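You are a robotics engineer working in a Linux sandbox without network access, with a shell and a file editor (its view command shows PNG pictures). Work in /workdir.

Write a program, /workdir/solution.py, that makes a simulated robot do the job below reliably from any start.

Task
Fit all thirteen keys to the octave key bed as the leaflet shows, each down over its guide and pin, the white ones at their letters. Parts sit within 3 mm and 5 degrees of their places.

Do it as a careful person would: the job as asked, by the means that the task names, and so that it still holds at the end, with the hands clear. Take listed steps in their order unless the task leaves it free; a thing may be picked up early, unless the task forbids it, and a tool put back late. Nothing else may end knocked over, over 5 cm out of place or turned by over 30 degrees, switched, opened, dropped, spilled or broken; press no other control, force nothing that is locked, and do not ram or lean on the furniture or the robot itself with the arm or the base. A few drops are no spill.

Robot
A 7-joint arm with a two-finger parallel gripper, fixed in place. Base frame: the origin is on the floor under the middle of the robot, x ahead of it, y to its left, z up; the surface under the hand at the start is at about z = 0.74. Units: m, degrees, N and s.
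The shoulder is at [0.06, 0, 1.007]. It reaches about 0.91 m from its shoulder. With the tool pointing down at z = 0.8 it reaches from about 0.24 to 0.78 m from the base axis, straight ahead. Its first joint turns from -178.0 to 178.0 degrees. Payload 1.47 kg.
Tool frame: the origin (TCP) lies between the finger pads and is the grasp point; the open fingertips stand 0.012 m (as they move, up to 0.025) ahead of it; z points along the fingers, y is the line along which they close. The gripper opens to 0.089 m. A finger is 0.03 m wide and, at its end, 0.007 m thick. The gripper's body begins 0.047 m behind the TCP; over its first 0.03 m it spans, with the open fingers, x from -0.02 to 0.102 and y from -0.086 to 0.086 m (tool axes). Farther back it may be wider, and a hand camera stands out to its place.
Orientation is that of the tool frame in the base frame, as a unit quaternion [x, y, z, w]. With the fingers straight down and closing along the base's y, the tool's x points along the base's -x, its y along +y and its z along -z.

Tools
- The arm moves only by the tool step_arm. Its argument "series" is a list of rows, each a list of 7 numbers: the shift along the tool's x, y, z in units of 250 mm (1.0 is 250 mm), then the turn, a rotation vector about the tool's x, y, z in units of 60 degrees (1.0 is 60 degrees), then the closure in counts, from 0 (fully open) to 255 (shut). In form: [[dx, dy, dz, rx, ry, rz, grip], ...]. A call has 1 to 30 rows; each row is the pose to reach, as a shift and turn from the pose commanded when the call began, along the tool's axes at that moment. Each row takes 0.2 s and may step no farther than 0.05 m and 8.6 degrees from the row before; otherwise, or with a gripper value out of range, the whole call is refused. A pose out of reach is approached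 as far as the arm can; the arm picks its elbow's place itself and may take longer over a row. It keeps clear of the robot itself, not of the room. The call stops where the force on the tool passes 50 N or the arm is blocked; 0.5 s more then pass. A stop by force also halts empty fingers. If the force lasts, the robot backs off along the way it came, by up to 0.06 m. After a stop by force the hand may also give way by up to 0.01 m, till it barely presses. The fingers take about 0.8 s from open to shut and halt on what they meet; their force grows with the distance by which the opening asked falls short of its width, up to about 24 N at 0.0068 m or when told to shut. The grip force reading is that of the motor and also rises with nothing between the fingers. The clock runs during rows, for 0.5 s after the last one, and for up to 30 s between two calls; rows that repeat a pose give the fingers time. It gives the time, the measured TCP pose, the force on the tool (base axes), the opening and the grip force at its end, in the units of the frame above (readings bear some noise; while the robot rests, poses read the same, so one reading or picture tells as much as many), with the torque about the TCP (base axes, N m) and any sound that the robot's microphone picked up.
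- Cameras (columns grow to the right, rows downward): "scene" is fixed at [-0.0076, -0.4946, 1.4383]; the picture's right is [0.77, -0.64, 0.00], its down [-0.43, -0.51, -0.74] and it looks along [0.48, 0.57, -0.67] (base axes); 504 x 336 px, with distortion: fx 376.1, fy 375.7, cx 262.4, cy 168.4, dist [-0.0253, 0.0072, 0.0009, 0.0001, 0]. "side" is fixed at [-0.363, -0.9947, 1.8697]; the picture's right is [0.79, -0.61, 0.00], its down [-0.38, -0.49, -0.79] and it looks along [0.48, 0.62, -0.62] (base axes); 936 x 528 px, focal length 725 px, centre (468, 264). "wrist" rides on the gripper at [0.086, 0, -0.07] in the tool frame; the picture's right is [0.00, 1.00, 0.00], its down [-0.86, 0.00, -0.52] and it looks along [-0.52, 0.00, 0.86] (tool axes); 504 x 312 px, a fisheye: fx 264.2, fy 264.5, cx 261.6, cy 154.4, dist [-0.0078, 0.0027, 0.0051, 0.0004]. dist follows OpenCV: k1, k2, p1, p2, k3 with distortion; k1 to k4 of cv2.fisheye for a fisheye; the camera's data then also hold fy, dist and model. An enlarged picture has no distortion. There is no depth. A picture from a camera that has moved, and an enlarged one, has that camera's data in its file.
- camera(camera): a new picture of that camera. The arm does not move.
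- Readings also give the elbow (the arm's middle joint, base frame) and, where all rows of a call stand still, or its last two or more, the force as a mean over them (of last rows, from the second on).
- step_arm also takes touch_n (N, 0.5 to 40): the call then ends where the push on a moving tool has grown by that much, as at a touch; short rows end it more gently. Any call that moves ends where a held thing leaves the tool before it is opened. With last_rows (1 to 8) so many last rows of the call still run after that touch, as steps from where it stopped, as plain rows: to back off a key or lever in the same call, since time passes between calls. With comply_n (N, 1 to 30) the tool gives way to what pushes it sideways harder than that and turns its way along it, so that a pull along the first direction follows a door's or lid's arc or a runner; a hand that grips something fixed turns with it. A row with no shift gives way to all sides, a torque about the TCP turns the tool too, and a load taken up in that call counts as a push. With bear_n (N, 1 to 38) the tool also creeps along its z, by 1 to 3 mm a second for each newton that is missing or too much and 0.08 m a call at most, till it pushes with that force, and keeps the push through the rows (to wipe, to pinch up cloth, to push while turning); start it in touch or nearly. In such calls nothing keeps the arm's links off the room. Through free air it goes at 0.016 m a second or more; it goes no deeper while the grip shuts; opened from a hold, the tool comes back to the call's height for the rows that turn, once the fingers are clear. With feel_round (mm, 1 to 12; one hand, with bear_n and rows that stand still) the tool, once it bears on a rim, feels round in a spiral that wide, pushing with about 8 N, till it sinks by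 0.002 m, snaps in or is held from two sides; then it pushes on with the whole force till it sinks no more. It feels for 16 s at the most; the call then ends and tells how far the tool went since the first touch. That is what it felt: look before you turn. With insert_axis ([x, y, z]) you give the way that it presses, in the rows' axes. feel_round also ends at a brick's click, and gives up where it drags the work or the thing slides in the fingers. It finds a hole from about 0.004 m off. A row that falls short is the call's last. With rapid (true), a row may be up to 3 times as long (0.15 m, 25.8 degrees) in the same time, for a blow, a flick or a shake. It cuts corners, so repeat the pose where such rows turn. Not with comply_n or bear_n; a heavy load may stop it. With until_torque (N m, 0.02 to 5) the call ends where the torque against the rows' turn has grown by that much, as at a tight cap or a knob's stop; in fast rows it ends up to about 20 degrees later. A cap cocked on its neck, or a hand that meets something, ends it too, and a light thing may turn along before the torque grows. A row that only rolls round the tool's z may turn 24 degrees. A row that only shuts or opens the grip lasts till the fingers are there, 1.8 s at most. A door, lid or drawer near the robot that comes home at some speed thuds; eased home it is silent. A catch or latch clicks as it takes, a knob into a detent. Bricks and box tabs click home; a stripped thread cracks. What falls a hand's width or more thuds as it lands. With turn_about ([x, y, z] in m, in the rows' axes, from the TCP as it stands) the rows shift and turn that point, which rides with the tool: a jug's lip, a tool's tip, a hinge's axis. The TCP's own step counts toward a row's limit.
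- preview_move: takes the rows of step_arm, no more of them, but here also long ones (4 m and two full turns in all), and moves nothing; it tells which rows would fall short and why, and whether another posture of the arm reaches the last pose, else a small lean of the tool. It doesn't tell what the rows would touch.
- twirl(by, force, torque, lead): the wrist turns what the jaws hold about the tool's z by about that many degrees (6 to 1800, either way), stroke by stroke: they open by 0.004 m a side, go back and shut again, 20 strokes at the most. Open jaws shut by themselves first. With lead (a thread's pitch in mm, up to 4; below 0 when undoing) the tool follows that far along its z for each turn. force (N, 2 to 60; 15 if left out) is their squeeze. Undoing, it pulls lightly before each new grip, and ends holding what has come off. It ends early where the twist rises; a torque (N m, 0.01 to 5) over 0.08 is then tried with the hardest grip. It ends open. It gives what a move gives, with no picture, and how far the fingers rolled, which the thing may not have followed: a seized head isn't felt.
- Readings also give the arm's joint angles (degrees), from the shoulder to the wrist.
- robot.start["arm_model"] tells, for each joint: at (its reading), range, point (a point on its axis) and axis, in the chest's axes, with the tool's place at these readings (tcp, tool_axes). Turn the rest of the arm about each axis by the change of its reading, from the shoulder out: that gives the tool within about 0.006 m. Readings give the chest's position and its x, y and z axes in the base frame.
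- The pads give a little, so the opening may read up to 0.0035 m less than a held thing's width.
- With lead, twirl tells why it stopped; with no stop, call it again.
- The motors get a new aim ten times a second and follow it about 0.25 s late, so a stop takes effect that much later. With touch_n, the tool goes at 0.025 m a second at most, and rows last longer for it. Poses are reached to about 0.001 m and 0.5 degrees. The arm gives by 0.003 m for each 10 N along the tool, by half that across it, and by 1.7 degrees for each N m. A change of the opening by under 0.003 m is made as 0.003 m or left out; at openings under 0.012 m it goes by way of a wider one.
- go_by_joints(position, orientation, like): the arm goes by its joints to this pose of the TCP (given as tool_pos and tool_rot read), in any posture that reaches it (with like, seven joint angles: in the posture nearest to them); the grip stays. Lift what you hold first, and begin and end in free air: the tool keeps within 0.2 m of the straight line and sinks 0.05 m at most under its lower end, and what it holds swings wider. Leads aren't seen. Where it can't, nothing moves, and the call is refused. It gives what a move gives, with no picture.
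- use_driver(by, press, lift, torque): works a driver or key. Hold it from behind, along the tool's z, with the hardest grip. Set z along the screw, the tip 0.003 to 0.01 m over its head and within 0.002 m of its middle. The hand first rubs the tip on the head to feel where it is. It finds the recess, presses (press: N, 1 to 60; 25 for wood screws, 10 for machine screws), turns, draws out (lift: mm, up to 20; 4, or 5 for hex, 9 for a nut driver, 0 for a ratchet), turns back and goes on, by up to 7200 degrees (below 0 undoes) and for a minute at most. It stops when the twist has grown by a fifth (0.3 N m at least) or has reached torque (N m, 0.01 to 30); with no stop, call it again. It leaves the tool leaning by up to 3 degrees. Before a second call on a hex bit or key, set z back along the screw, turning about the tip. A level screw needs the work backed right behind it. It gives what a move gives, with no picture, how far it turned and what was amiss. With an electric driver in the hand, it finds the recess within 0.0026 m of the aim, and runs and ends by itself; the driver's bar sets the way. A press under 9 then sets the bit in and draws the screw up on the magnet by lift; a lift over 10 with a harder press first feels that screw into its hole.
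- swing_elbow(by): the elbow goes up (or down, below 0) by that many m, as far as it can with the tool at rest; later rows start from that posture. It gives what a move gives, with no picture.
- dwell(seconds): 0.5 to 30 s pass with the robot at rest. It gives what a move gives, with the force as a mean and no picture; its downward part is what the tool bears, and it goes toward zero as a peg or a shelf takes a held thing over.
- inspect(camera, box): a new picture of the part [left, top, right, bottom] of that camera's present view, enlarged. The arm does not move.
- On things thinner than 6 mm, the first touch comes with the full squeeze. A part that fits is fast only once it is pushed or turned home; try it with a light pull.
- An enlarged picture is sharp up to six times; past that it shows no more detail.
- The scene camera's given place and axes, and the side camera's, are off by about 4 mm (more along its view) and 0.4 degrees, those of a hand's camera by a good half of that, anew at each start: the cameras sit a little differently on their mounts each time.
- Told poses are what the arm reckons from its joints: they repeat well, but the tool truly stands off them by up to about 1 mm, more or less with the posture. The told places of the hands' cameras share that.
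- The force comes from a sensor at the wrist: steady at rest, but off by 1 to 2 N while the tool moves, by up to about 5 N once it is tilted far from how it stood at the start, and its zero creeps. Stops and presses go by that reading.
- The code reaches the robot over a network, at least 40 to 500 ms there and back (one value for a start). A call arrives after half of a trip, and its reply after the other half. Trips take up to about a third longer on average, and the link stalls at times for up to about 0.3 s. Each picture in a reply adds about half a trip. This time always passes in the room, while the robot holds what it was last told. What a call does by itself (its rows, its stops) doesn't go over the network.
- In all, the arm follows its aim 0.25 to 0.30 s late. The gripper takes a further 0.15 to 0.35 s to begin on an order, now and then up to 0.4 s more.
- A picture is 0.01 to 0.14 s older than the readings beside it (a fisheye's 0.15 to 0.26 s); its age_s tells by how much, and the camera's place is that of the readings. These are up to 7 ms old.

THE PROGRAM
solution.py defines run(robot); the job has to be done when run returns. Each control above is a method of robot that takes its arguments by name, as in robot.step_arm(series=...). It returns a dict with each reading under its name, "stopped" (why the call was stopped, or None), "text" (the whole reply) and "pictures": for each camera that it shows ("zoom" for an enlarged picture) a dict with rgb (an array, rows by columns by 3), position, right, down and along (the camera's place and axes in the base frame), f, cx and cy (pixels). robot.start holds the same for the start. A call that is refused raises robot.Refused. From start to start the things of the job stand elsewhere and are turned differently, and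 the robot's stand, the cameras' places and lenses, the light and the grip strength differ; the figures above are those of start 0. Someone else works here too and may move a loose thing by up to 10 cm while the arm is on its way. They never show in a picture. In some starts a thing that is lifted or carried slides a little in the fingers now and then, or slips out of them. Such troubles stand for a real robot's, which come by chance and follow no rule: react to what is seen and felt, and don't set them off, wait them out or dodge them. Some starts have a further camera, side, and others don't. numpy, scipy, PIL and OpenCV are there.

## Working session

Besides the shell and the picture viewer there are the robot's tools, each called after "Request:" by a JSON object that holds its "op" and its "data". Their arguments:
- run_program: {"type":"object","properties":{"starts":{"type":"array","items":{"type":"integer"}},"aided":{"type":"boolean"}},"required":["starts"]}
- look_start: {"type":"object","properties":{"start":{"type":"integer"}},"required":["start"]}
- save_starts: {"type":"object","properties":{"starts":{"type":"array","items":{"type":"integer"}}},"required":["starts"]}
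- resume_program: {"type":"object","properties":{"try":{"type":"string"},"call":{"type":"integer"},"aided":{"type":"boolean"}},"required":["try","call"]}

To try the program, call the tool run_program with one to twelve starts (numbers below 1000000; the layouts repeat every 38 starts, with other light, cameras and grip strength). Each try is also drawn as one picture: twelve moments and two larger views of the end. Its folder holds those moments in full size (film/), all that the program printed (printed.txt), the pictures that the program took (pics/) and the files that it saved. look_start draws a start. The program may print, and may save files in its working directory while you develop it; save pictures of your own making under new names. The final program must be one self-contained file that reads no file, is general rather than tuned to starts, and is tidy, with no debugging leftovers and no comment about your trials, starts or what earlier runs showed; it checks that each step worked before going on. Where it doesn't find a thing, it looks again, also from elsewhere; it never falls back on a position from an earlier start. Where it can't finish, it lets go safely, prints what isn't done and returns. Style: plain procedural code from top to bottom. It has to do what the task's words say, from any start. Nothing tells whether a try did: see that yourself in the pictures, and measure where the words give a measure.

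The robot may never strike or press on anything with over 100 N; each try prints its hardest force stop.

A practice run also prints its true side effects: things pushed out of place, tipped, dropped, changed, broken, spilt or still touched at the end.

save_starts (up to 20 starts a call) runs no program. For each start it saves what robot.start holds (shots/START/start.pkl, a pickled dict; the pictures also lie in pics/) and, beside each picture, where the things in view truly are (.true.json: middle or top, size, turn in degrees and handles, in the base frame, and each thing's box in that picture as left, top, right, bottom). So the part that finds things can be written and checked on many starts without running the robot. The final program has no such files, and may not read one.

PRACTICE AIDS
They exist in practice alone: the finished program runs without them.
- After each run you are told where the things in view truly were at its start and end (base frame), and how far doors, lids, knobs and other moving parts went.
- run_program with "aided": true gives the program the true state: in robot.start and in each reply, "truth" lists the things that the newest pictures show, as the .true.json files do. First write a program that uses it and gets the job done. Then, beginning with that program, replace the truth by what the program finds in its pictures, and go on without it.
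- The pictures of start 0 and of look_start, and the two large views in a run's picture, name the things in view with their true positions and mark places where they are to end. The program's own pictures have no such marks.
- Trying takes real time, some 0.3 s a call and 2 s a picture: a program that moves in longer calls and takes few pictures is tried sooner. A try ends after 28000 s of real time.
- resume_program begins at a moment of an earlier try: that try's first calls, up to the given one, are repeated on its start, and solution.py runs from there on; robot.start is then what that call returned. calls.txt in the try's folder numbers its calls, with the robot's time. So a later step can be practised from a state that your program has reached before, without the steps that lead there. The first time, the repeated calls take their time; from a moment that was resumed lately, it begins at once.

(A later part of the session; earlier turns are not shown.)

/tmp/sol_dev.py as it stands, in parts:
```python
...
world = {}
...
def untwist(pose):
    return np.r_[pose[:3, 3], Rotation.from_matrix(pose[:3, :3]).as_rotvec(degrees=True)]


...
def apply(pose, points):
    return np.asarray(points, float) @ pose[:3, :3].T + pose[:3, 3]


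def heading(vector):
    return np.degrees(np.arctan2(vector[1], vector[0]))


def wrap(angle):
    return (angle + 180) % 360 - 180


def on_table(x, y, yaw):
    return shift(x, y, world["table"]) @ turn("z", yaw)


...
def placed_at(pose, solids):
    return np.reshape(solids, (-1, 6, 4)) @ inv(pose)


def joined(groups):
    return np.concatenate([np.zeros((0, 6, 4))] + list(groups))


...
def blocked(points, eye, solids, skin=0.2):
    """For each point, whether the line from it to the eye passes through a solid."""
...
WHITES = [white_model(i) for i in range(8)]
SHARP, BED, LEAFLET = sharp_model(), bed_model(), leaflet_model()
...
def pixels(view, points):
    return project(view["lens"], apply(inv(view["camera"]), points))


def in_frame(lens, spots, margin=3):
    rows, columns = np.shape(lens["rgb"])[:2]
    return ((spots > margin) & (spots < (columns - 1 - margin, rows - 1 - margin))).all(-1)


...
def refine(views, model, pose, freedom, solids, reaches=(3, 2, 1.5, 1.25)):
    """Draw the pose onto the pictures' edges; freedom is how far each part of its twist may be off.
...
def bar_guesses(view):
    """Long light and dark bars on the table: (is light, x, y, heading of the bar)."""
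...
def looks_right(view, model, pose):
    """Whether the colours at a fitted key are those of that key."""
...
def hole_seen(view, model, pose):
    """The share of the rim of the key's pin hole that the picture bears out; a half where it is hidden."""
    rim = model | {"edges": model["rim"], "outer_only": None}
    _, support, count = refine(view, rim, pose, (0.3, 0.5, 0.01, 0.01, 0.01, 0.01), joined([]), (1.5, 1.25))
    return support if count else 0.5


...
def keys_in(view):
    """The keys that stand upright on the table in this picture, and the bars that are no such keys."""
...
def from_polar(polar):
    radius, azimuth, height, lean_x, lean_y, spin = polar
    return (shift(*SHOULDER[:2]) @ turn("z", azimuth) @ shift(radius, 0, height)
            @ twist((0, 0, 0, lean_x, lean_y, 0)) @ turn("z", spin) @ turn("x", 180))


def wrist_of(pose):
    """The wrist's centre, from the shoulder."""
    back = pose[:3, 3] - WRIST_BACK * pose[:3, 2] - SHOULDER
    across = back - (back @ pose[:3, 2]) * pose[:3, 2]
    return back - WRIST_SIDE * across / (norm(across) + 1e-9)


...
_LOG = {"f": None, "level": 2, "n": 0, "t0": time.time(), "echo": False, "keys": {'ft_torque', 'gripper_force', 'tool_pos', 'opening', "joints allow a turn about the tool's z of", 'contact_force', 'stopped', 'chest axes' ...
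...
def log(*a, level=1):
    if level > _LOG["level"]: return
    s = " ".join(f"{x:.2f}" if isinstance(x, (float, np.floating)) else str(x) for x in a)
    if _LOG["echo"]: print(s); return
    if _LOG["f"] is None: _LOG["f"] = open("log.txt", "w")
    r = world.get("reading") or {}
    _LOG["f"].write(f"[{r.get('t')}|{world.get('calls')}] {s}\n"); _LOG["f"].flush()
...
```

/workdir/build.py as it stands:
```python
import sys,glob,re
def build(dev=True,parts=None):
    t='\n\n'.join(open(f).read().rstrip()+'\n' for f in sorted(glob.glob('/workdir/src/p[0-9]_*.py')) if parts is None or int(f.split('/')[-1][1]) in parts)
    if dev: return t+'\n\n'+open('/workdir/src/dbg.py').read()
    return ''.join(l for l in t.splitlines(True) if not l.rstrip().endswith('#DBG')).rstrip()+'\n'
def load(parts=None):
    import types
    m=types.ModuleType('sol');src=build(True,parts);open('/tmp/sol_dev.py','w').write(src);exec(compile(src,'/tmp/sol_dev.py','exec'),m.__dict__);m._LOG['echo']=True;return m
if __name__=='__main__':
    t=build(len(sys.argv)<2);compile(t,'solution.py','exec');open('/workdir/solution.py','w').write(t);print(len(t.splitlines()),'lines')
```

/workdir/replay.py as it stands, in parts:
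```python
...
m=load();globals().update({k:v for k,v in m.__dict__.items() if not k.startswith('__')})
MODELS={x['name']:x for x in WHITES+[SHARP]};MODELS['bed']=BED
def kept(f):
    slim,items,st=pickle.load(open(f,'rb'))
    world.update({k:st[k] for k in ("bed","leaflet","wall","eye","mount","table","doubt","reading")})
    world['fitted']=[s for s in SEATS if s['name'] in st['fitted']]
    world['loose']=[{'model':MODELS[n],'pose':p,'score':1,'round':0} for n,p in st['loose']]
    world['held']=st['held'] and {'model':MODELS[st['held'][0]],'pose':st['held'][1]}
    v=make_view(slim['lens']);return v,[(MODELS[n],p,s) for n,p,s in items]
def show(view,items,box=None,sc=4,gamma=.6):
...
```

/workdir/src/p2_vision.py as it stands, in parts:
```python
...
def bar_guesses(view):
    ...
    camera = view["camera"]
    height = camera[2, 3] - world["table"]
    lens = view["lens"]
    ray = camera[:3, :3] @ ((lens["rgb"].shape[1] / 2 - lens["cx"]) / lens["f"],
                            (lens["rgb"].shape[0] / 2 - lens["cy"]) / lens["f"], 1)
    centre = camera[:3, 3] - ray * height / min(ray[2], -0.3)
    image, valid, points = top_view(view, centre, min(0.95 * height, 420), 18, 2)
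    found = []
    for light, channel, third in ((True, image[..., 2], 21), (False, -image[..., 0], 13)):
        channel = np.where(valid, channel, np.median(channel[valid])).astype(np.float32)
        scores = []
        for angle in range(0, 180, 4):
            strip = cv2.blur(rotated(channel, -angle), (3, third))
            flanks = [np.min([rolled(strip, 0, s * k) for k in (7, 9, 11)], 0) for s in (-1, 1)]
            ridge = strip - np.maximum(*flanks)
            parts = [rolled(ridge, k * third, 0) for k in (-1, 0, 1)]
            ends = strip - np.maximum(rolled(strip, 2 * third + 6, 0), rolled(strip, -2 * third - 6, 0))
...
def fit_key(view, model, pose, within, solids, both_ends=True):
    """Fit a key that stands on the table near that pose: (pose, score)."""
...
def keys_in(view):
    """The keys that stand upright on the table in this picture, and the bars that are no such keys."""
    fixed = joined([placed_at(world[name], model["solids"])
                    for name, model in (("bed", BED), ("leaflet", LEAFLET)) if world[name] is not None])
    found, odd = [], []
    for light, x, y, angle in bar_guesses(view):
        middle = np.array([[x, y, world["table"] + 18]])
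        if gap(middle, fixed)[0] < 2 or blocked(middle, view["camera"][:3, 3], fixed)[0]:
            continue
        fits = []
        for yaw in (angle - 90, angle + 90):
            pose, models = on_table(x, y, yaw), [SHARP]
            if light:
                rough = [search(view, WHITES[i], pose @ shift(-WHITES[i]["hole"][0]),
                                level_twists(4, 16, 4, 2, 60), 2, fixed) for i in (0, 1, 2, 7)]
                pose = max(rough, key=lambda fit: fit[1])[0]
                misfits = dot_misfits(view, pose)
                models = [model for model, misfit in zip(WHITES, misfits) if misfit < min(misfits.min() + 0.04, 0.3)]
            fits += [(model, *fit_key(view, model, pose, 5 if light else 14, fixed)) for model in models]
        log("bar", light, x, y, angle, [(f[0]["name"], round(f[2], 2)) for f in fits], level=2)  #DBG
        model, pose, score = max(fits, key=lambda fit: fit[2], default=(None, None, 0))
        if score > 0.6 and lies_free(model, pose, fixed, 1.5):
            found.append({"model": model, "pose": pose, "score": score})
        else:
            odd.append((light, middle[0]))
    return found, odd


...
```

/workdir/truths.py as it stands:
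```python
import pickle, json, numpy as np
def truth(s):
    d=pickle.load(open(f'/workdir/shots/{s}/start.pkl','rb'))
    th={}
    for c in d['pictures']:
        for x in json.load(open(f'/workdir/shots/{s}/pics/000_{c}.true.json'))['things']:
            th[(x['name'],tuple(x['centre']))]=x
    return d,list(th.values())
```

View /tmp/a.png

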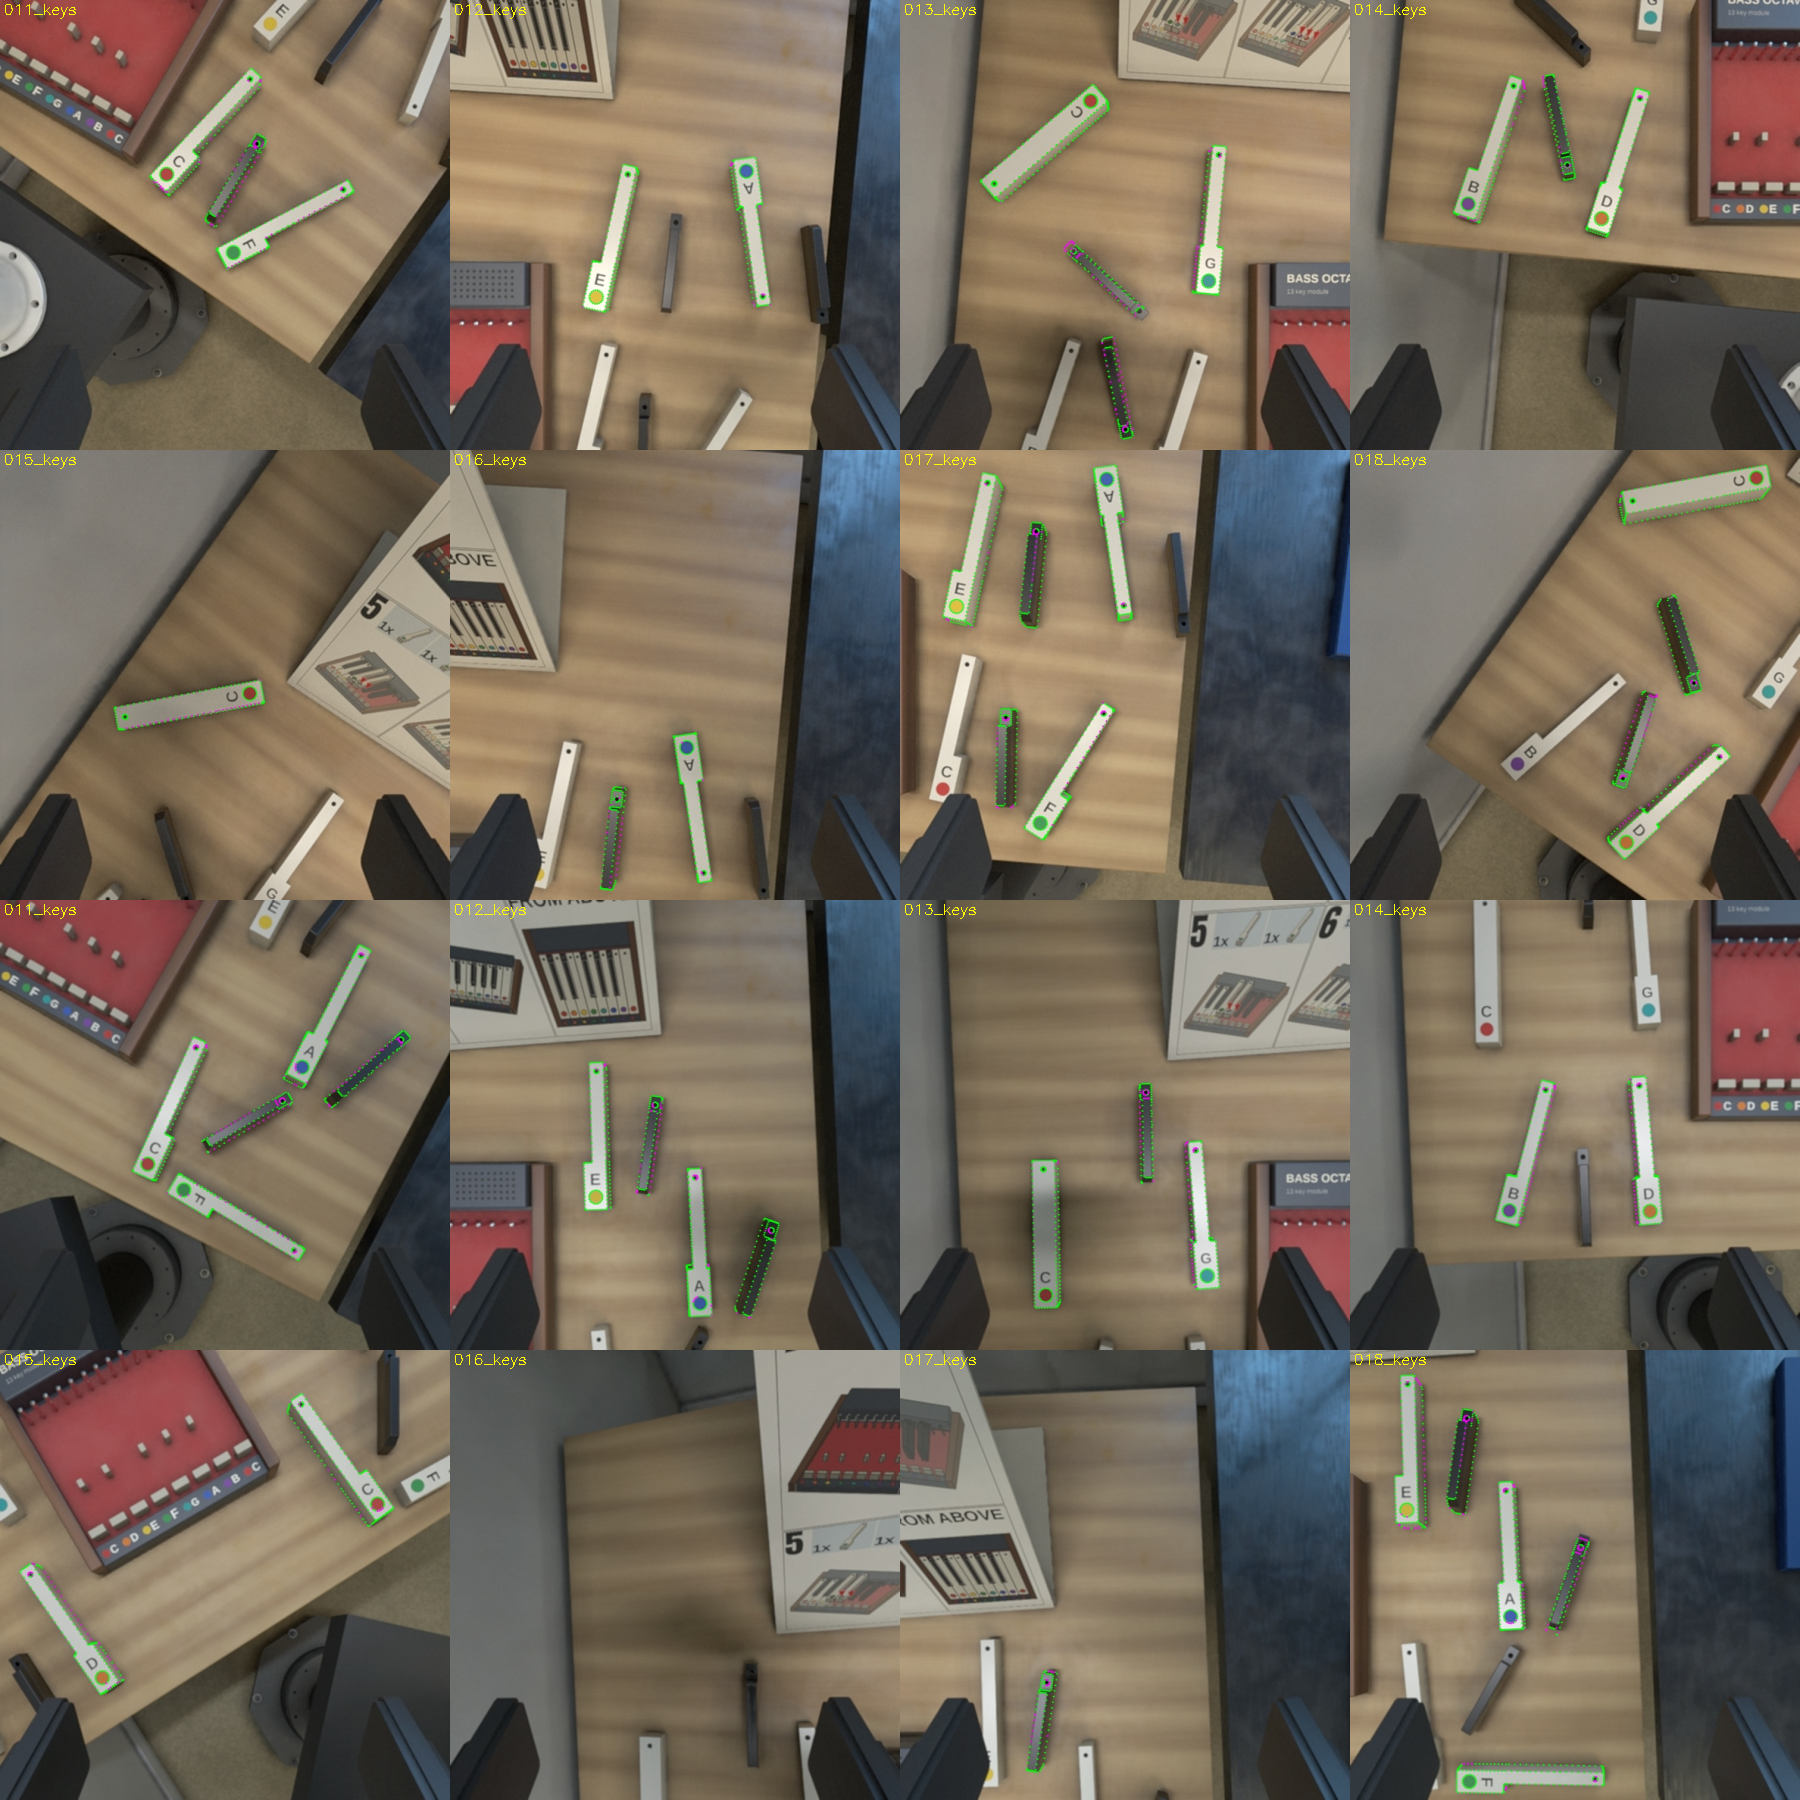

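```bash
cd /workdir && cat > /tmp/kd.py <<'E'
import sys,time
from replay import *
from truths import truth
from multiprocessing import Pool
m._LOG['level']=0
NAMES={'low c note key':'low C','d note key':'D','e note key':'E','f note key':'F','g note key':'G','a note key':'A','b note key':'B','high c note key':'high C','sharp key':'sharp'}
def job(f):
    s=int(f.split('start')[1].split('/')[0])
    T=[(NAMES[x['name']],np.array(x['centre'])*1000,x['yaw']) for x in truth(s)[1] if x['name'] in NAMES]
    v,_=kept(f);t=time.time()
    found,odd=keys_in(v);t=time.time()-t
    res=[];used=set()
    fixed=joined([placed_at(world[n],mm['solids']) for n,mm in (('bed',BED),('leaflet',LEAFLET)) if world[n] is not None])
    for n,c,yaw in T:
        pose=on_table(*c[:2],yaw);pts=apply(pose,MODELS[n]['corners'])
        vis=in_frame(v['lens'],pixels(v,pts),8).all() and not blocked(pts+(0,0,2),v['camera'][:3,3],joined([v['hand'],fixed])).any()
        hit=[i for i,k in enumerate(found) if k['model']['name']==n and norm(k['pose'][:2,3]-c[:2])<10]
        used|=set(hit)
        if vis or hit: res.append((n,'hit' if hit else 'miss',c[:2],max([found[i]['score'] for i in hit],default=0),hit and abs(wrap(heading(found[hit[0]]['pose'][:,0])-yaw))>10))
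    for i,k in enumerate(found):
        if i not in used: res.append((k['model']['name'],'false',k['pose'][:2,3],k['score'],0))
    return f,res,t,len(odd)
fs=[]
for r in sorted(glob.glob('runs/02[134]_start*')):
    if int(r.split('start')[1])>37: continue
    al=sorted(glob.glob(r+'/dbg/*.pkl'));first=min(i for i,f in enumerate(al) if 'confirm' in f)
    fs+=[f for f in al[:first] if 'keys' in f]
with Pool(2) as p: R=p.map(job,fs)
from collections import Counter
C=Counter();
for f,res,t,no in R:
    for n,k,c,sc,rev in res:
        C[(n=='sharp',k)]+=1;C[(n=='sharp','rev')]+=bool(rev)
        if k!='hit' and (k=='false' or len(sys.argv)>1): print(f[9:-9],n,k,np.round(c),round(sc,2))
print(len(fs),sorted(C.items()),'time',np.mean([r[2] for r in R]),'odd',np.mean([r[3] for r in R]))
print('sharp scores',np.percentile([x[3] for r in R for x in r[1] if x[0]=='sharp' and x[1]=='hit'],[1,5,25,50,75]))
E
cp /tmp/kd.py tmp/kd.py; time OMP_NUM_THREADS=1 python3 - < /tmp/kd.py
```

```text
start14/dbg/011 sharp false [414. 279.] 0.62
start21/dbg/011 sharp false [173.  10.] 0.67
start34/dbg/021 sharp false [433. 244.] 0.61
208 [((False, 'hit'), 375), ((False, 'miss'), 7), ((False, 'rev'), 0), ((True, 'false'), 3), ((True, 'hit'), 241), ((True, 'miss'), 35), ((True, 'rev'), 2)] time 0.7590657713321539 odd 13.259615384615385
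sharp scores [0.62 0.64 0.71 0.79 0.85]
real	1m20.609s
user	2m31.963s
sys	0m3.593s
```

```bash
cd /workdir && python3 - <<'E'
p='src/p2_vision.py';t=open(p).read()
t=t.replace('''    for light, channel, third in ((True, image[..., 2], 21), (False, -image[..., 0], 13)):''','''    dull = cv2.GaussianBlur(image[..., 2] - image[..., 0], (0, 0), 1) - 0.6 * image[..., 0]
    for light, channel, third in ((True, image[..., 2], 21), (False, dull, 13)):''')
t=t.replace('fit_key(view, model, pose, 5 if light else 14, fixed)','fit_key(view, model, pose, 5 if light else 22, fixed)')
open(p,'w').write(t)
E
sed -i 's/len(sys.argv)>1/os.environ.get("V")/' /tmp/kd.py; time V=1 OMP_NUM_THREADS=1 python3 - < /tmp/kd.py
```

```text
start16/dbg/014 sharp false [528. 259.] 0.61
start3/dbg/011 sharp miss [409. 222.] 0
start10/dbg/012 sharp miss [ 500. -178.] 0
start10/dbg/012 sharp miss [ 660. -201.] 0
start10/dbg/014 sharp miss [361. 246.] 0
start11/dbg/013 sharp miss [531. 145.] 0
start17/dbg/013 G miss [287. 604.] 0
start18/dbg/014 D miss [348. 157.] 0
start21/dbg/011 sharp false [173.  28.] 0.62
start21/dbg/011 sharp false [173. -19.] 0.65
start21/dbg/011 sharp false [173. -83.] 0.73
start26/dbg/012 sharp miss [ 503. -304.] 0
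start26/dbg/018 B miss [304. 383.] 0
start27/dbg/012 sharp miss [ 523. -233.] 0
start33/dbg/013 G miss [580. 111.] 0
start33/dbg/018 sharp miss [ 580. -290.] 0
start34/dbg/011 F miss [468. 177.] 0
start34/dbg/013 sharp miss [210. 709.] 0
start34/dbg/014 G miss [287. 638.] 0
start36/dbg/013 G miss [362. 611.] 0
208 [((False, 'hit'), 375), ((False, 'miss'), 7), ((False, 'rev'), 0), ((True, 'false'), 4), ((True, 'hit'), 267), ((True, 'miss'), 9), ((True, 'rev'), 0)] time 0.8909606635570526 odd 12.115384615384615
sharp scores [0.62 0.64 0.72 0.78 0.85]
real	1m34.989s
user	2m57.592s
sys	0m3.878s
```

```bash
cd /workdir && cat > /tmp/kd2.py <<'E'
from replay import *
from truths import truth
m._LOG['level']=0
L=[('021_start3',11,409,222),('023_start10',12,500,-178),('023_start10',12,660,-201),('023_start10',14,361,246),('023_start11',13,531,145),('024_start26',12,503,-304),('024_start27',12,523,-233),('024_start33',18,580,-290),('024_start34',13,210,709),('023_start17',13,287,604),('023_start18',14,348,157),('024_start26',18,304,383),('024_start33',13,580,111),('024_start34',11,468,177),('023_start21',11,173,-83)]
ims=[]
for r,n,x,y in L:
    v,_=kept(f'runs/{r}/dbg/{n:03d}_keys.pkl')
    T=truth(int(r.split('start')[1]))[1];t=min(T,key=lambda t:norm(np.array(t['centre'][:2])*1000-(x,y)))
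    nm=t['name'].replace(' note key','').replace(' key','');model=SHARP if nm=='sharp' or x==173 else [w for w in WHITES if w['name'].lower()==nm][0]
    pose=on_table(x,y,t['yaw']);p,s=fit_key(v,model,pose,5,joined([]))
    bars=[(b[0],round(b[1]-x),round(b[2]-y),int(b[3])) for b in bar_guesses(v) if norm((b[1]-x,b[2]-y))<45]
    p2,s2,_=refine(v,model,p,(10,10,3,.5,.5,5),joined([]))
    print(r,n,nm,t['yaw'],round(s,2),looks_right(v,model,p),round(hole_seen(v,model,p),2),untwist(inv(pose)@p)[[0,1,5]],'free',round(s2,2),untwist(inv(p)@p2)[2].round(1),bars)
    c=pixels(v,apply(pose,(0,0,10))).astype(int);x0,y0=np.clip(c-95,0,504-190)
    ims.append(show(v,[(model,p,joined([]))],(x0,y0,x0+190,y0+190),2,.8))
cv2.imwrite('/tmp/a.png',np.vstack([np.hstack(ims[i:i+5]) for i in (0,5,10)]))
E
python3 - < /tmp/kd2.py
```

```text
021_start3 11 sharp -27.0 0.61 True 0.38 [-0.22 -0.35 -0.6 ] free 0.53 -0.9 [(False, 3, 5, 64)]
023_start10 12 sharp -94.0 0.56 True 0.57 [-0.84 -0.94 -0.13] free 0.6 -0.8 [(True, -5, 36, 0), (False, 7, -2, 0)]
023_start10 12 sharp -111.0 0.6 True 0.47 [ 0.12 -0.5  -0.16] free 0.69 -3.1 [(False, 11, -3, 156), (False, -29, 13, 168)]
023_start10 14 sharp -93.0 0.47 True 0.35 [-0.32 -0.54  0.36] free 0.55 -2.2 [(False, 2, 2, 172)]
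023_start11 13 sharp -92.0 0.63 True 0.55 [-0.21  1.76 -0.29] free 0.64 -1.6 [(True, 3, -5, 172), (False, 13, -1, 8)]
024_start26 12 sharp 102.0 0.79 True 0.38 [-1.68 -0.75 -0.13] free 0.85 -0.0 [(True, 15, -7, 8)]
024_start27 12 sharp -89.0 0.6 True 1.0 [-0.7   0.95 -0.5 ] free 0.65 -2.8 [(False, 3, -1, 0)]
024_start33 18 sharp -84.0 0.51 True 0.81 [ 0.47 -0.88  0.15] free 0.56 -3.2 [(True, -19, 22, 8), (False, 1, 0, 4)]
024_start34 13 sharp -40.0 0.58 True 0.8 [-0.5  -0.16 -0.1 ] free 0.6 0.2 [(False, -3, 1, 52)]
023_start17 13 g -60.0 0.81 True 0.5 [-1.16 -0.53 -0.5 ] free 0.81 0.7 [(True, 18, 13, 28), (False, 14, 23, 32)]
023_start18 14 d -87.0 0.56 True 0.47 [ 0.34 -0.73  0.19] free 0.69 0.7 [(True, 18, 0, 0)]
024_start26 18 b -103.0 0.93 True 0.72 [-2.05  0.49 -0.49] free 0.96 1.2 [(True, 18, -9, 164)]
024_start33 13 g -95.0 0.6 True 0.42 [0.47 0.93 0.26] free 0.54 0.3 [(True, 7, 0, 0), (True, -3, 32, 0), (True, -37, -20, 84)]
024_start34 11 f -29.0 0.56 True 0.45 [ 1.45  0.64 -0.49] free 0.74 0.5 [(True, -3, 6, 60)]
023_start21 11 low c -97.0 0.0 False 0.12 [ 5.13 -1.77 -4.89] free 0.22 -0.2 [(False, -2, 5, 88)]
```

View /tmp/a.png

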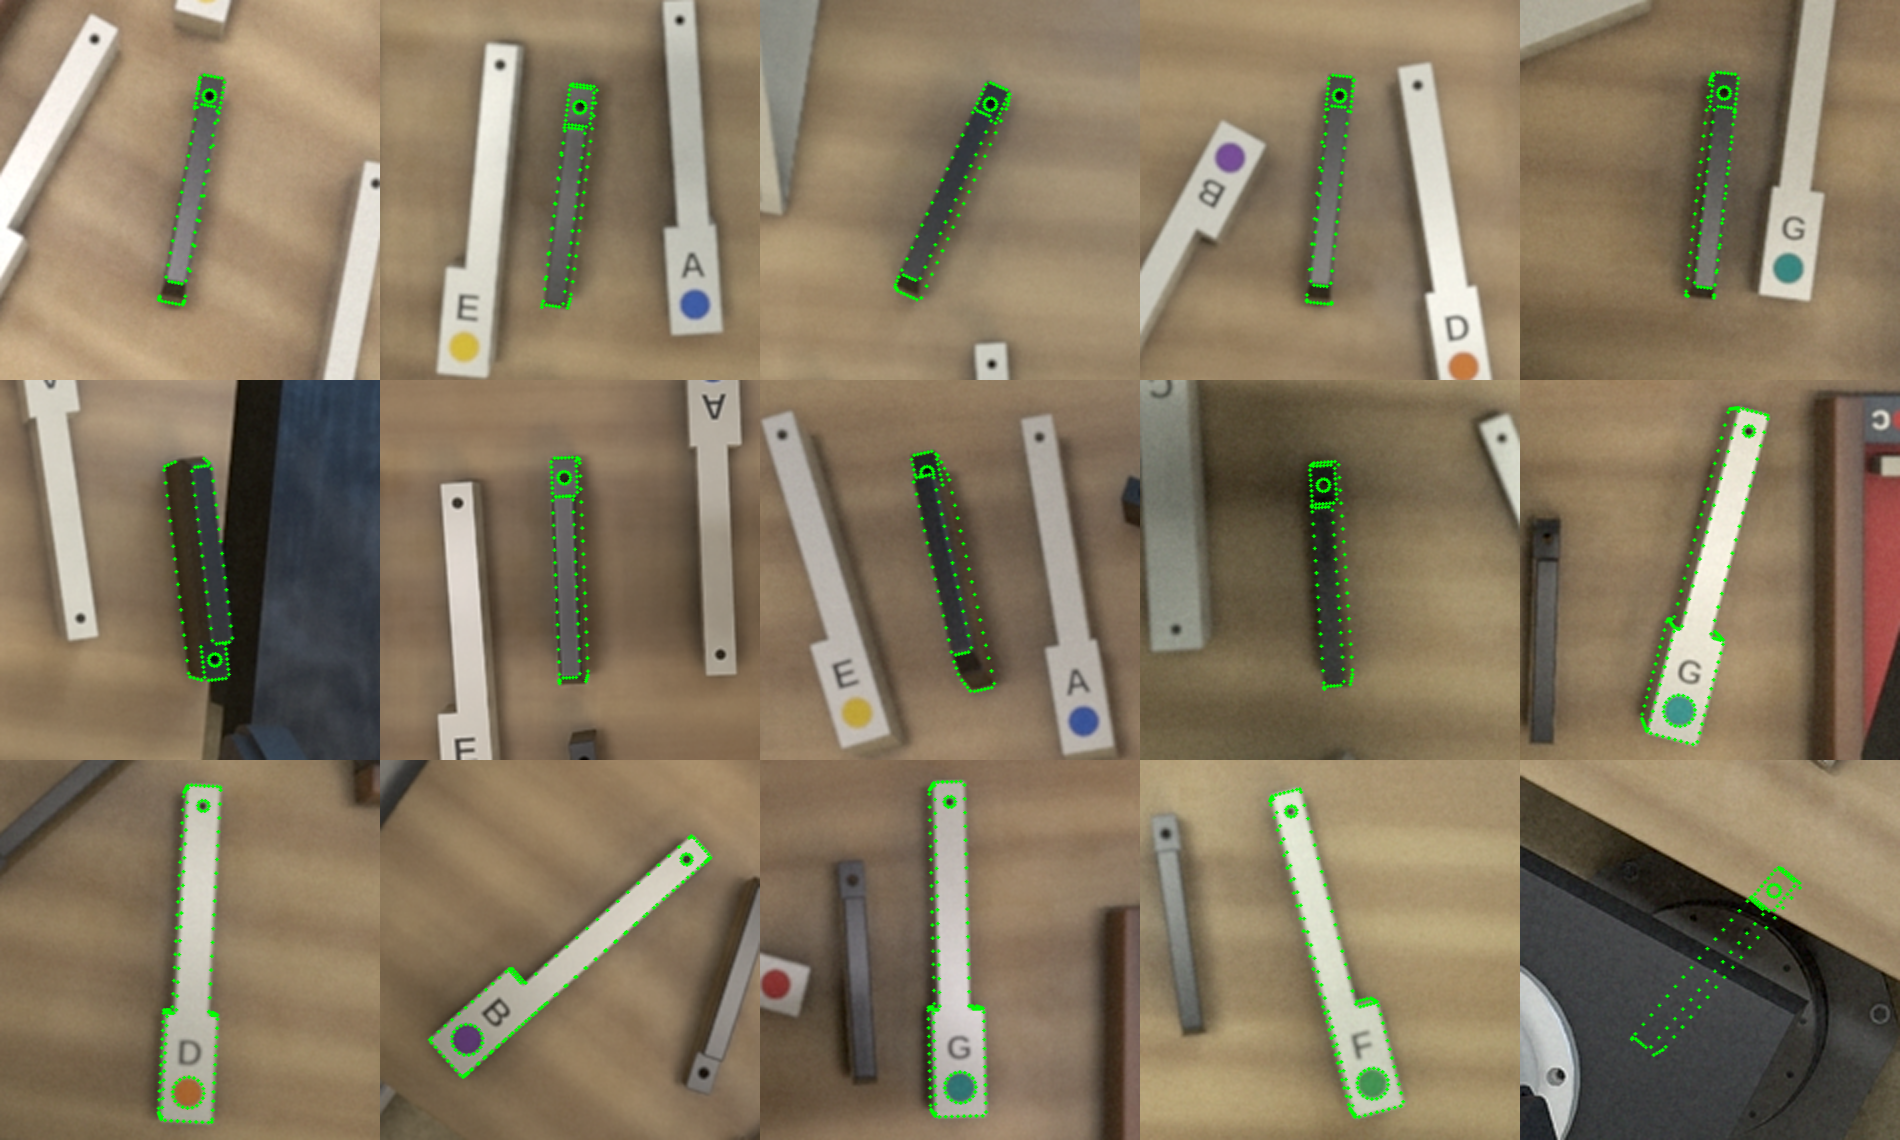

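```bash
cd /workdir && cat > /tmp/q.py <<'E'
from replay import *
import re
R=[]
for f in sorted(glob.glob('runs/02[134]_start*/log.txt')):
    goal=None
    for l in open(f):
        if '] travel [' in l: goal=np.array([float(x) for x in l.split('[')[2].split(']')[0].split()]);q=None
        elif '] follow' in l and goal is not None: q=np.array(eval(l.split(' q ')[1].split(' F ')[0]))
        elif ('TEXT' in l and 'out of reach' in l or ']   miss' in l) and goal is not None and q is not None:
            w=wrist_of(from_polar(goal));R.append((f[9:-8],'TEXT' in l,goal,q,norm(w[:2]),heading(w),w[2]));goal=None
print(len(R))
for r in sorted(R,key=lambda r:-abs(r[3][0]))[:36]: print(r[0],int(r[1]),r[2].round(),r[3].round()[:4],'wrist r,az,z',round(r[4]),round(r[5]),round(r[6]))
print([ (r[0],round(r[4]),round(r[5]),r[2].round()) for r in R if r[1]])
print(json.dumps(pickle.load(open('shots/0/start.pkl','rb'))['arm_model']['range']))
E
python3 - < /tmp/q.py | sed 's/  */ /g'
```

```text
2228
start28 1 [559. 71. 866. 0. 0. -28.] [175. -68. -90. 103.] wrist r,az,z 484 71 106
start28 1 [ 397. 111. 1033. -29. -11. -68.] [174. -41. -40. 135.] wrist r,az,z 298 133 224
start28 1 [ 397. 111. 1033. -29. -11. -68.] [174. -40. -40. 135.] wrist r,az,z 298 133 224
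start28 1 [280. 107. 958. -45. -5. -83.] [174. -41. -40. 135.] wrist r,az,z 246 148 128
start28 1 [290. 105. 963. -34. -14. -16.] [164. -46. -37. 148.] wrist r,az,z 199 143 143
start26 1 [248. 88. 957. -45. -3. -87.] [160. -42. -36. 152.] wrist r,az,z 231 134 130
start28 0 [365. 69. 863. -0. -0. 47.] [160. -78. -74. 140.] wrist r,az,z 289 69 102
start28 0 [365. 69. 866. -0. 0. 47.] [159. -78. -74. 140.] wrist r,az,z 290 69 106
start28 0 [365. 69. 819. -0. 0. 47.] [159. -79. -82. 142.] wrist r,az,z 289 69 59
start28 0 [440. 96. 984. 0. -30. 0.] [156. -44. -56. 145.] wrist r,az,z 251 96 153
start28 0 [371. 83. 991. -0. -0. 0.] [154. -41. -56. 130.] wrist r,az,z 295 83 230
start26 1 [ 226. 105. 1032. -31. 5. -100.] [148. -46. -22. 142.] wrist r,az,z 218 142 240
start26 1 [ 226. 105. 1032. -31. 5. -100.] [148. -46. -21. 142.] wrist r,az,z 218 142 240
start28 0 [504. 28. 819. -0. 0. -4.] [141. -89. -82. 113.] wrist r,az,z 428 28 59
start28 0 [503. 28. 863. -0. 0. -4.] [140. -49. -98. 114.] wrist r,az,z 427 28 102
start20 0 [533. 20. 819. 0. -0. -20.] [139. -96. -77. 106.] wrist r,az,z 457 20 59
start26 1 [256. 86. 962. -35. -13. -19.] [136. -46. -18. 157.] wrist r,az,z 181 130 145
start20 0 [533. 20. 863. 0. -0. -20.] [136. -61. -95. 106.] wrist r,az,z 457 20 103
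start20 0 [ 623. 21. 1033. 8. -30. 15.] [ 132. -25. -105. 107.] wrist r,az,z 435 17 200
start26 0 [335. 61. 990. -0. -0. 0.] [127. -48. -50. 136.] wrist r,az,z 259 61 230
start26 0 [390. 61. 984. 0. -30. 0.] [123. -64. -52. 152.] wrist r,az,z 201 61 153
start23 0 [431. 76. 963. 32. -19. 8.] [123. -26. -57. 141.] wrist r,az,z 305 55 137
start32 0 [325. -26. 862. -0. 0. 21.] [-123. 80. 109. 148.] wrist r,az,z 249 -26 102
start32 0 [324. -26. 819. -0. -0. 21.] [-123. 82. 101. 150.] wrist r,az,z 248 -26 59
start28 0 [290. 62. 963. 34. -14. 16.] [ 119. -104. -63. 155.] wrist r,az,z 199 24 143
start20 0 [655. -37. 820. 0. 0. 28.] [ 118. -116. -36. 74.] wrist r,az,z 579 -37 59
start28 0 [559. 71. 866. 0. 0. -28.] [116. 35. -54. 102.] wrist r,az,z 483 71 106
start20 0 [318. 28. 820. 0. -0. -25.] [113. -95. -77. 151.] wrist r,az,z 242 28 59
start9 0 [507. 91. 963. -31. -20. -6.] [112. -0. -9. 125.] wrist r,az,z 372 108 135
start20 0 [319. 28. 863. 0. 0. -24.] [112. -85. -70. 148.] wrist r,az,z 243 28 103
start32 0 [450. -33. 862. -0. 0. -6.] [-109. 78. 100. 123.] wrist r,az,z 374 -33 102
start20 0 [653. -37. 863. 0. 0. 28.] [104. -88. -76. 69.] wrist r,az,z 577 -37 103
start28 0 [473. 83. 963. 31. -19. 7.] [104. -7. -33. 132.] wrist r,az,z 341 64 136
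start20 0 [399. 2. 866. 0. 0. 3.] [104. -98. -70. 133.] wrist r,az,z 323 2 106
start26 0 [198. 6. 951. -41. 22. -97.] [102. -42. -57. 142.] wrist r,az,z 270 44 141
start12 0 [617. 79. 863. -0. 0. -46.] [102. 38. -30. 86.] wrist r,az,z 541 79 103
[('start26', 218, 142, array([ 226., 105., 1032., -31., 5., -100.])), ('start26', 218, 142, array([ 226., 105., 1032., -31., 5., -100.])), ('start26', 231, 134, array([248., 88., 957., -45., -3., -87.])), ('start26', 181, 130, array([256., 86., 962., -35., -13., -19.])), ('start28', 298, 133, array([ 397., 111., 1033., -29., -11., -68.])), ('start28', 484, 71, array([559., 71., 866., 0., 0., -28.])), ('start28', 298, 133, array([ 397., 111., 1033., -29., -11., -68.])), ('start28', 246, 148, array([280., 107., 958., -45., -5., -83.])), ('start28', 199, 143, array([290., 105., 963., -34., -14., -16.]))]
[[-175.0, 175.0], [-116.0, 118.0], [-175.0, 175.0], [-3.0, 181.0], [-175.0, 175.0], [-95.0, 178.0], [-175.0, 175.0]]
```

```bash
cd /workdir && ls && wc -l src/*.py
```

```text
build.py
exp.py
kp.sh
lg.sh
mont.py
pics
replay.py
runs
shots
sm.sh
solution.py
src
start0
tmp
truths.py
    43 src/dbg.py
    65 src/explib.py
    62 src/fitlib.py
   326 src/p1_models.py
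   547 src/p2_vision.py
   270 src/p3_arm.py
   199 src/p4_survey.py
   343 src/p5_pick.py
   217 src/p6_place.py
    83 src/p7_run.py
  2155 total
```

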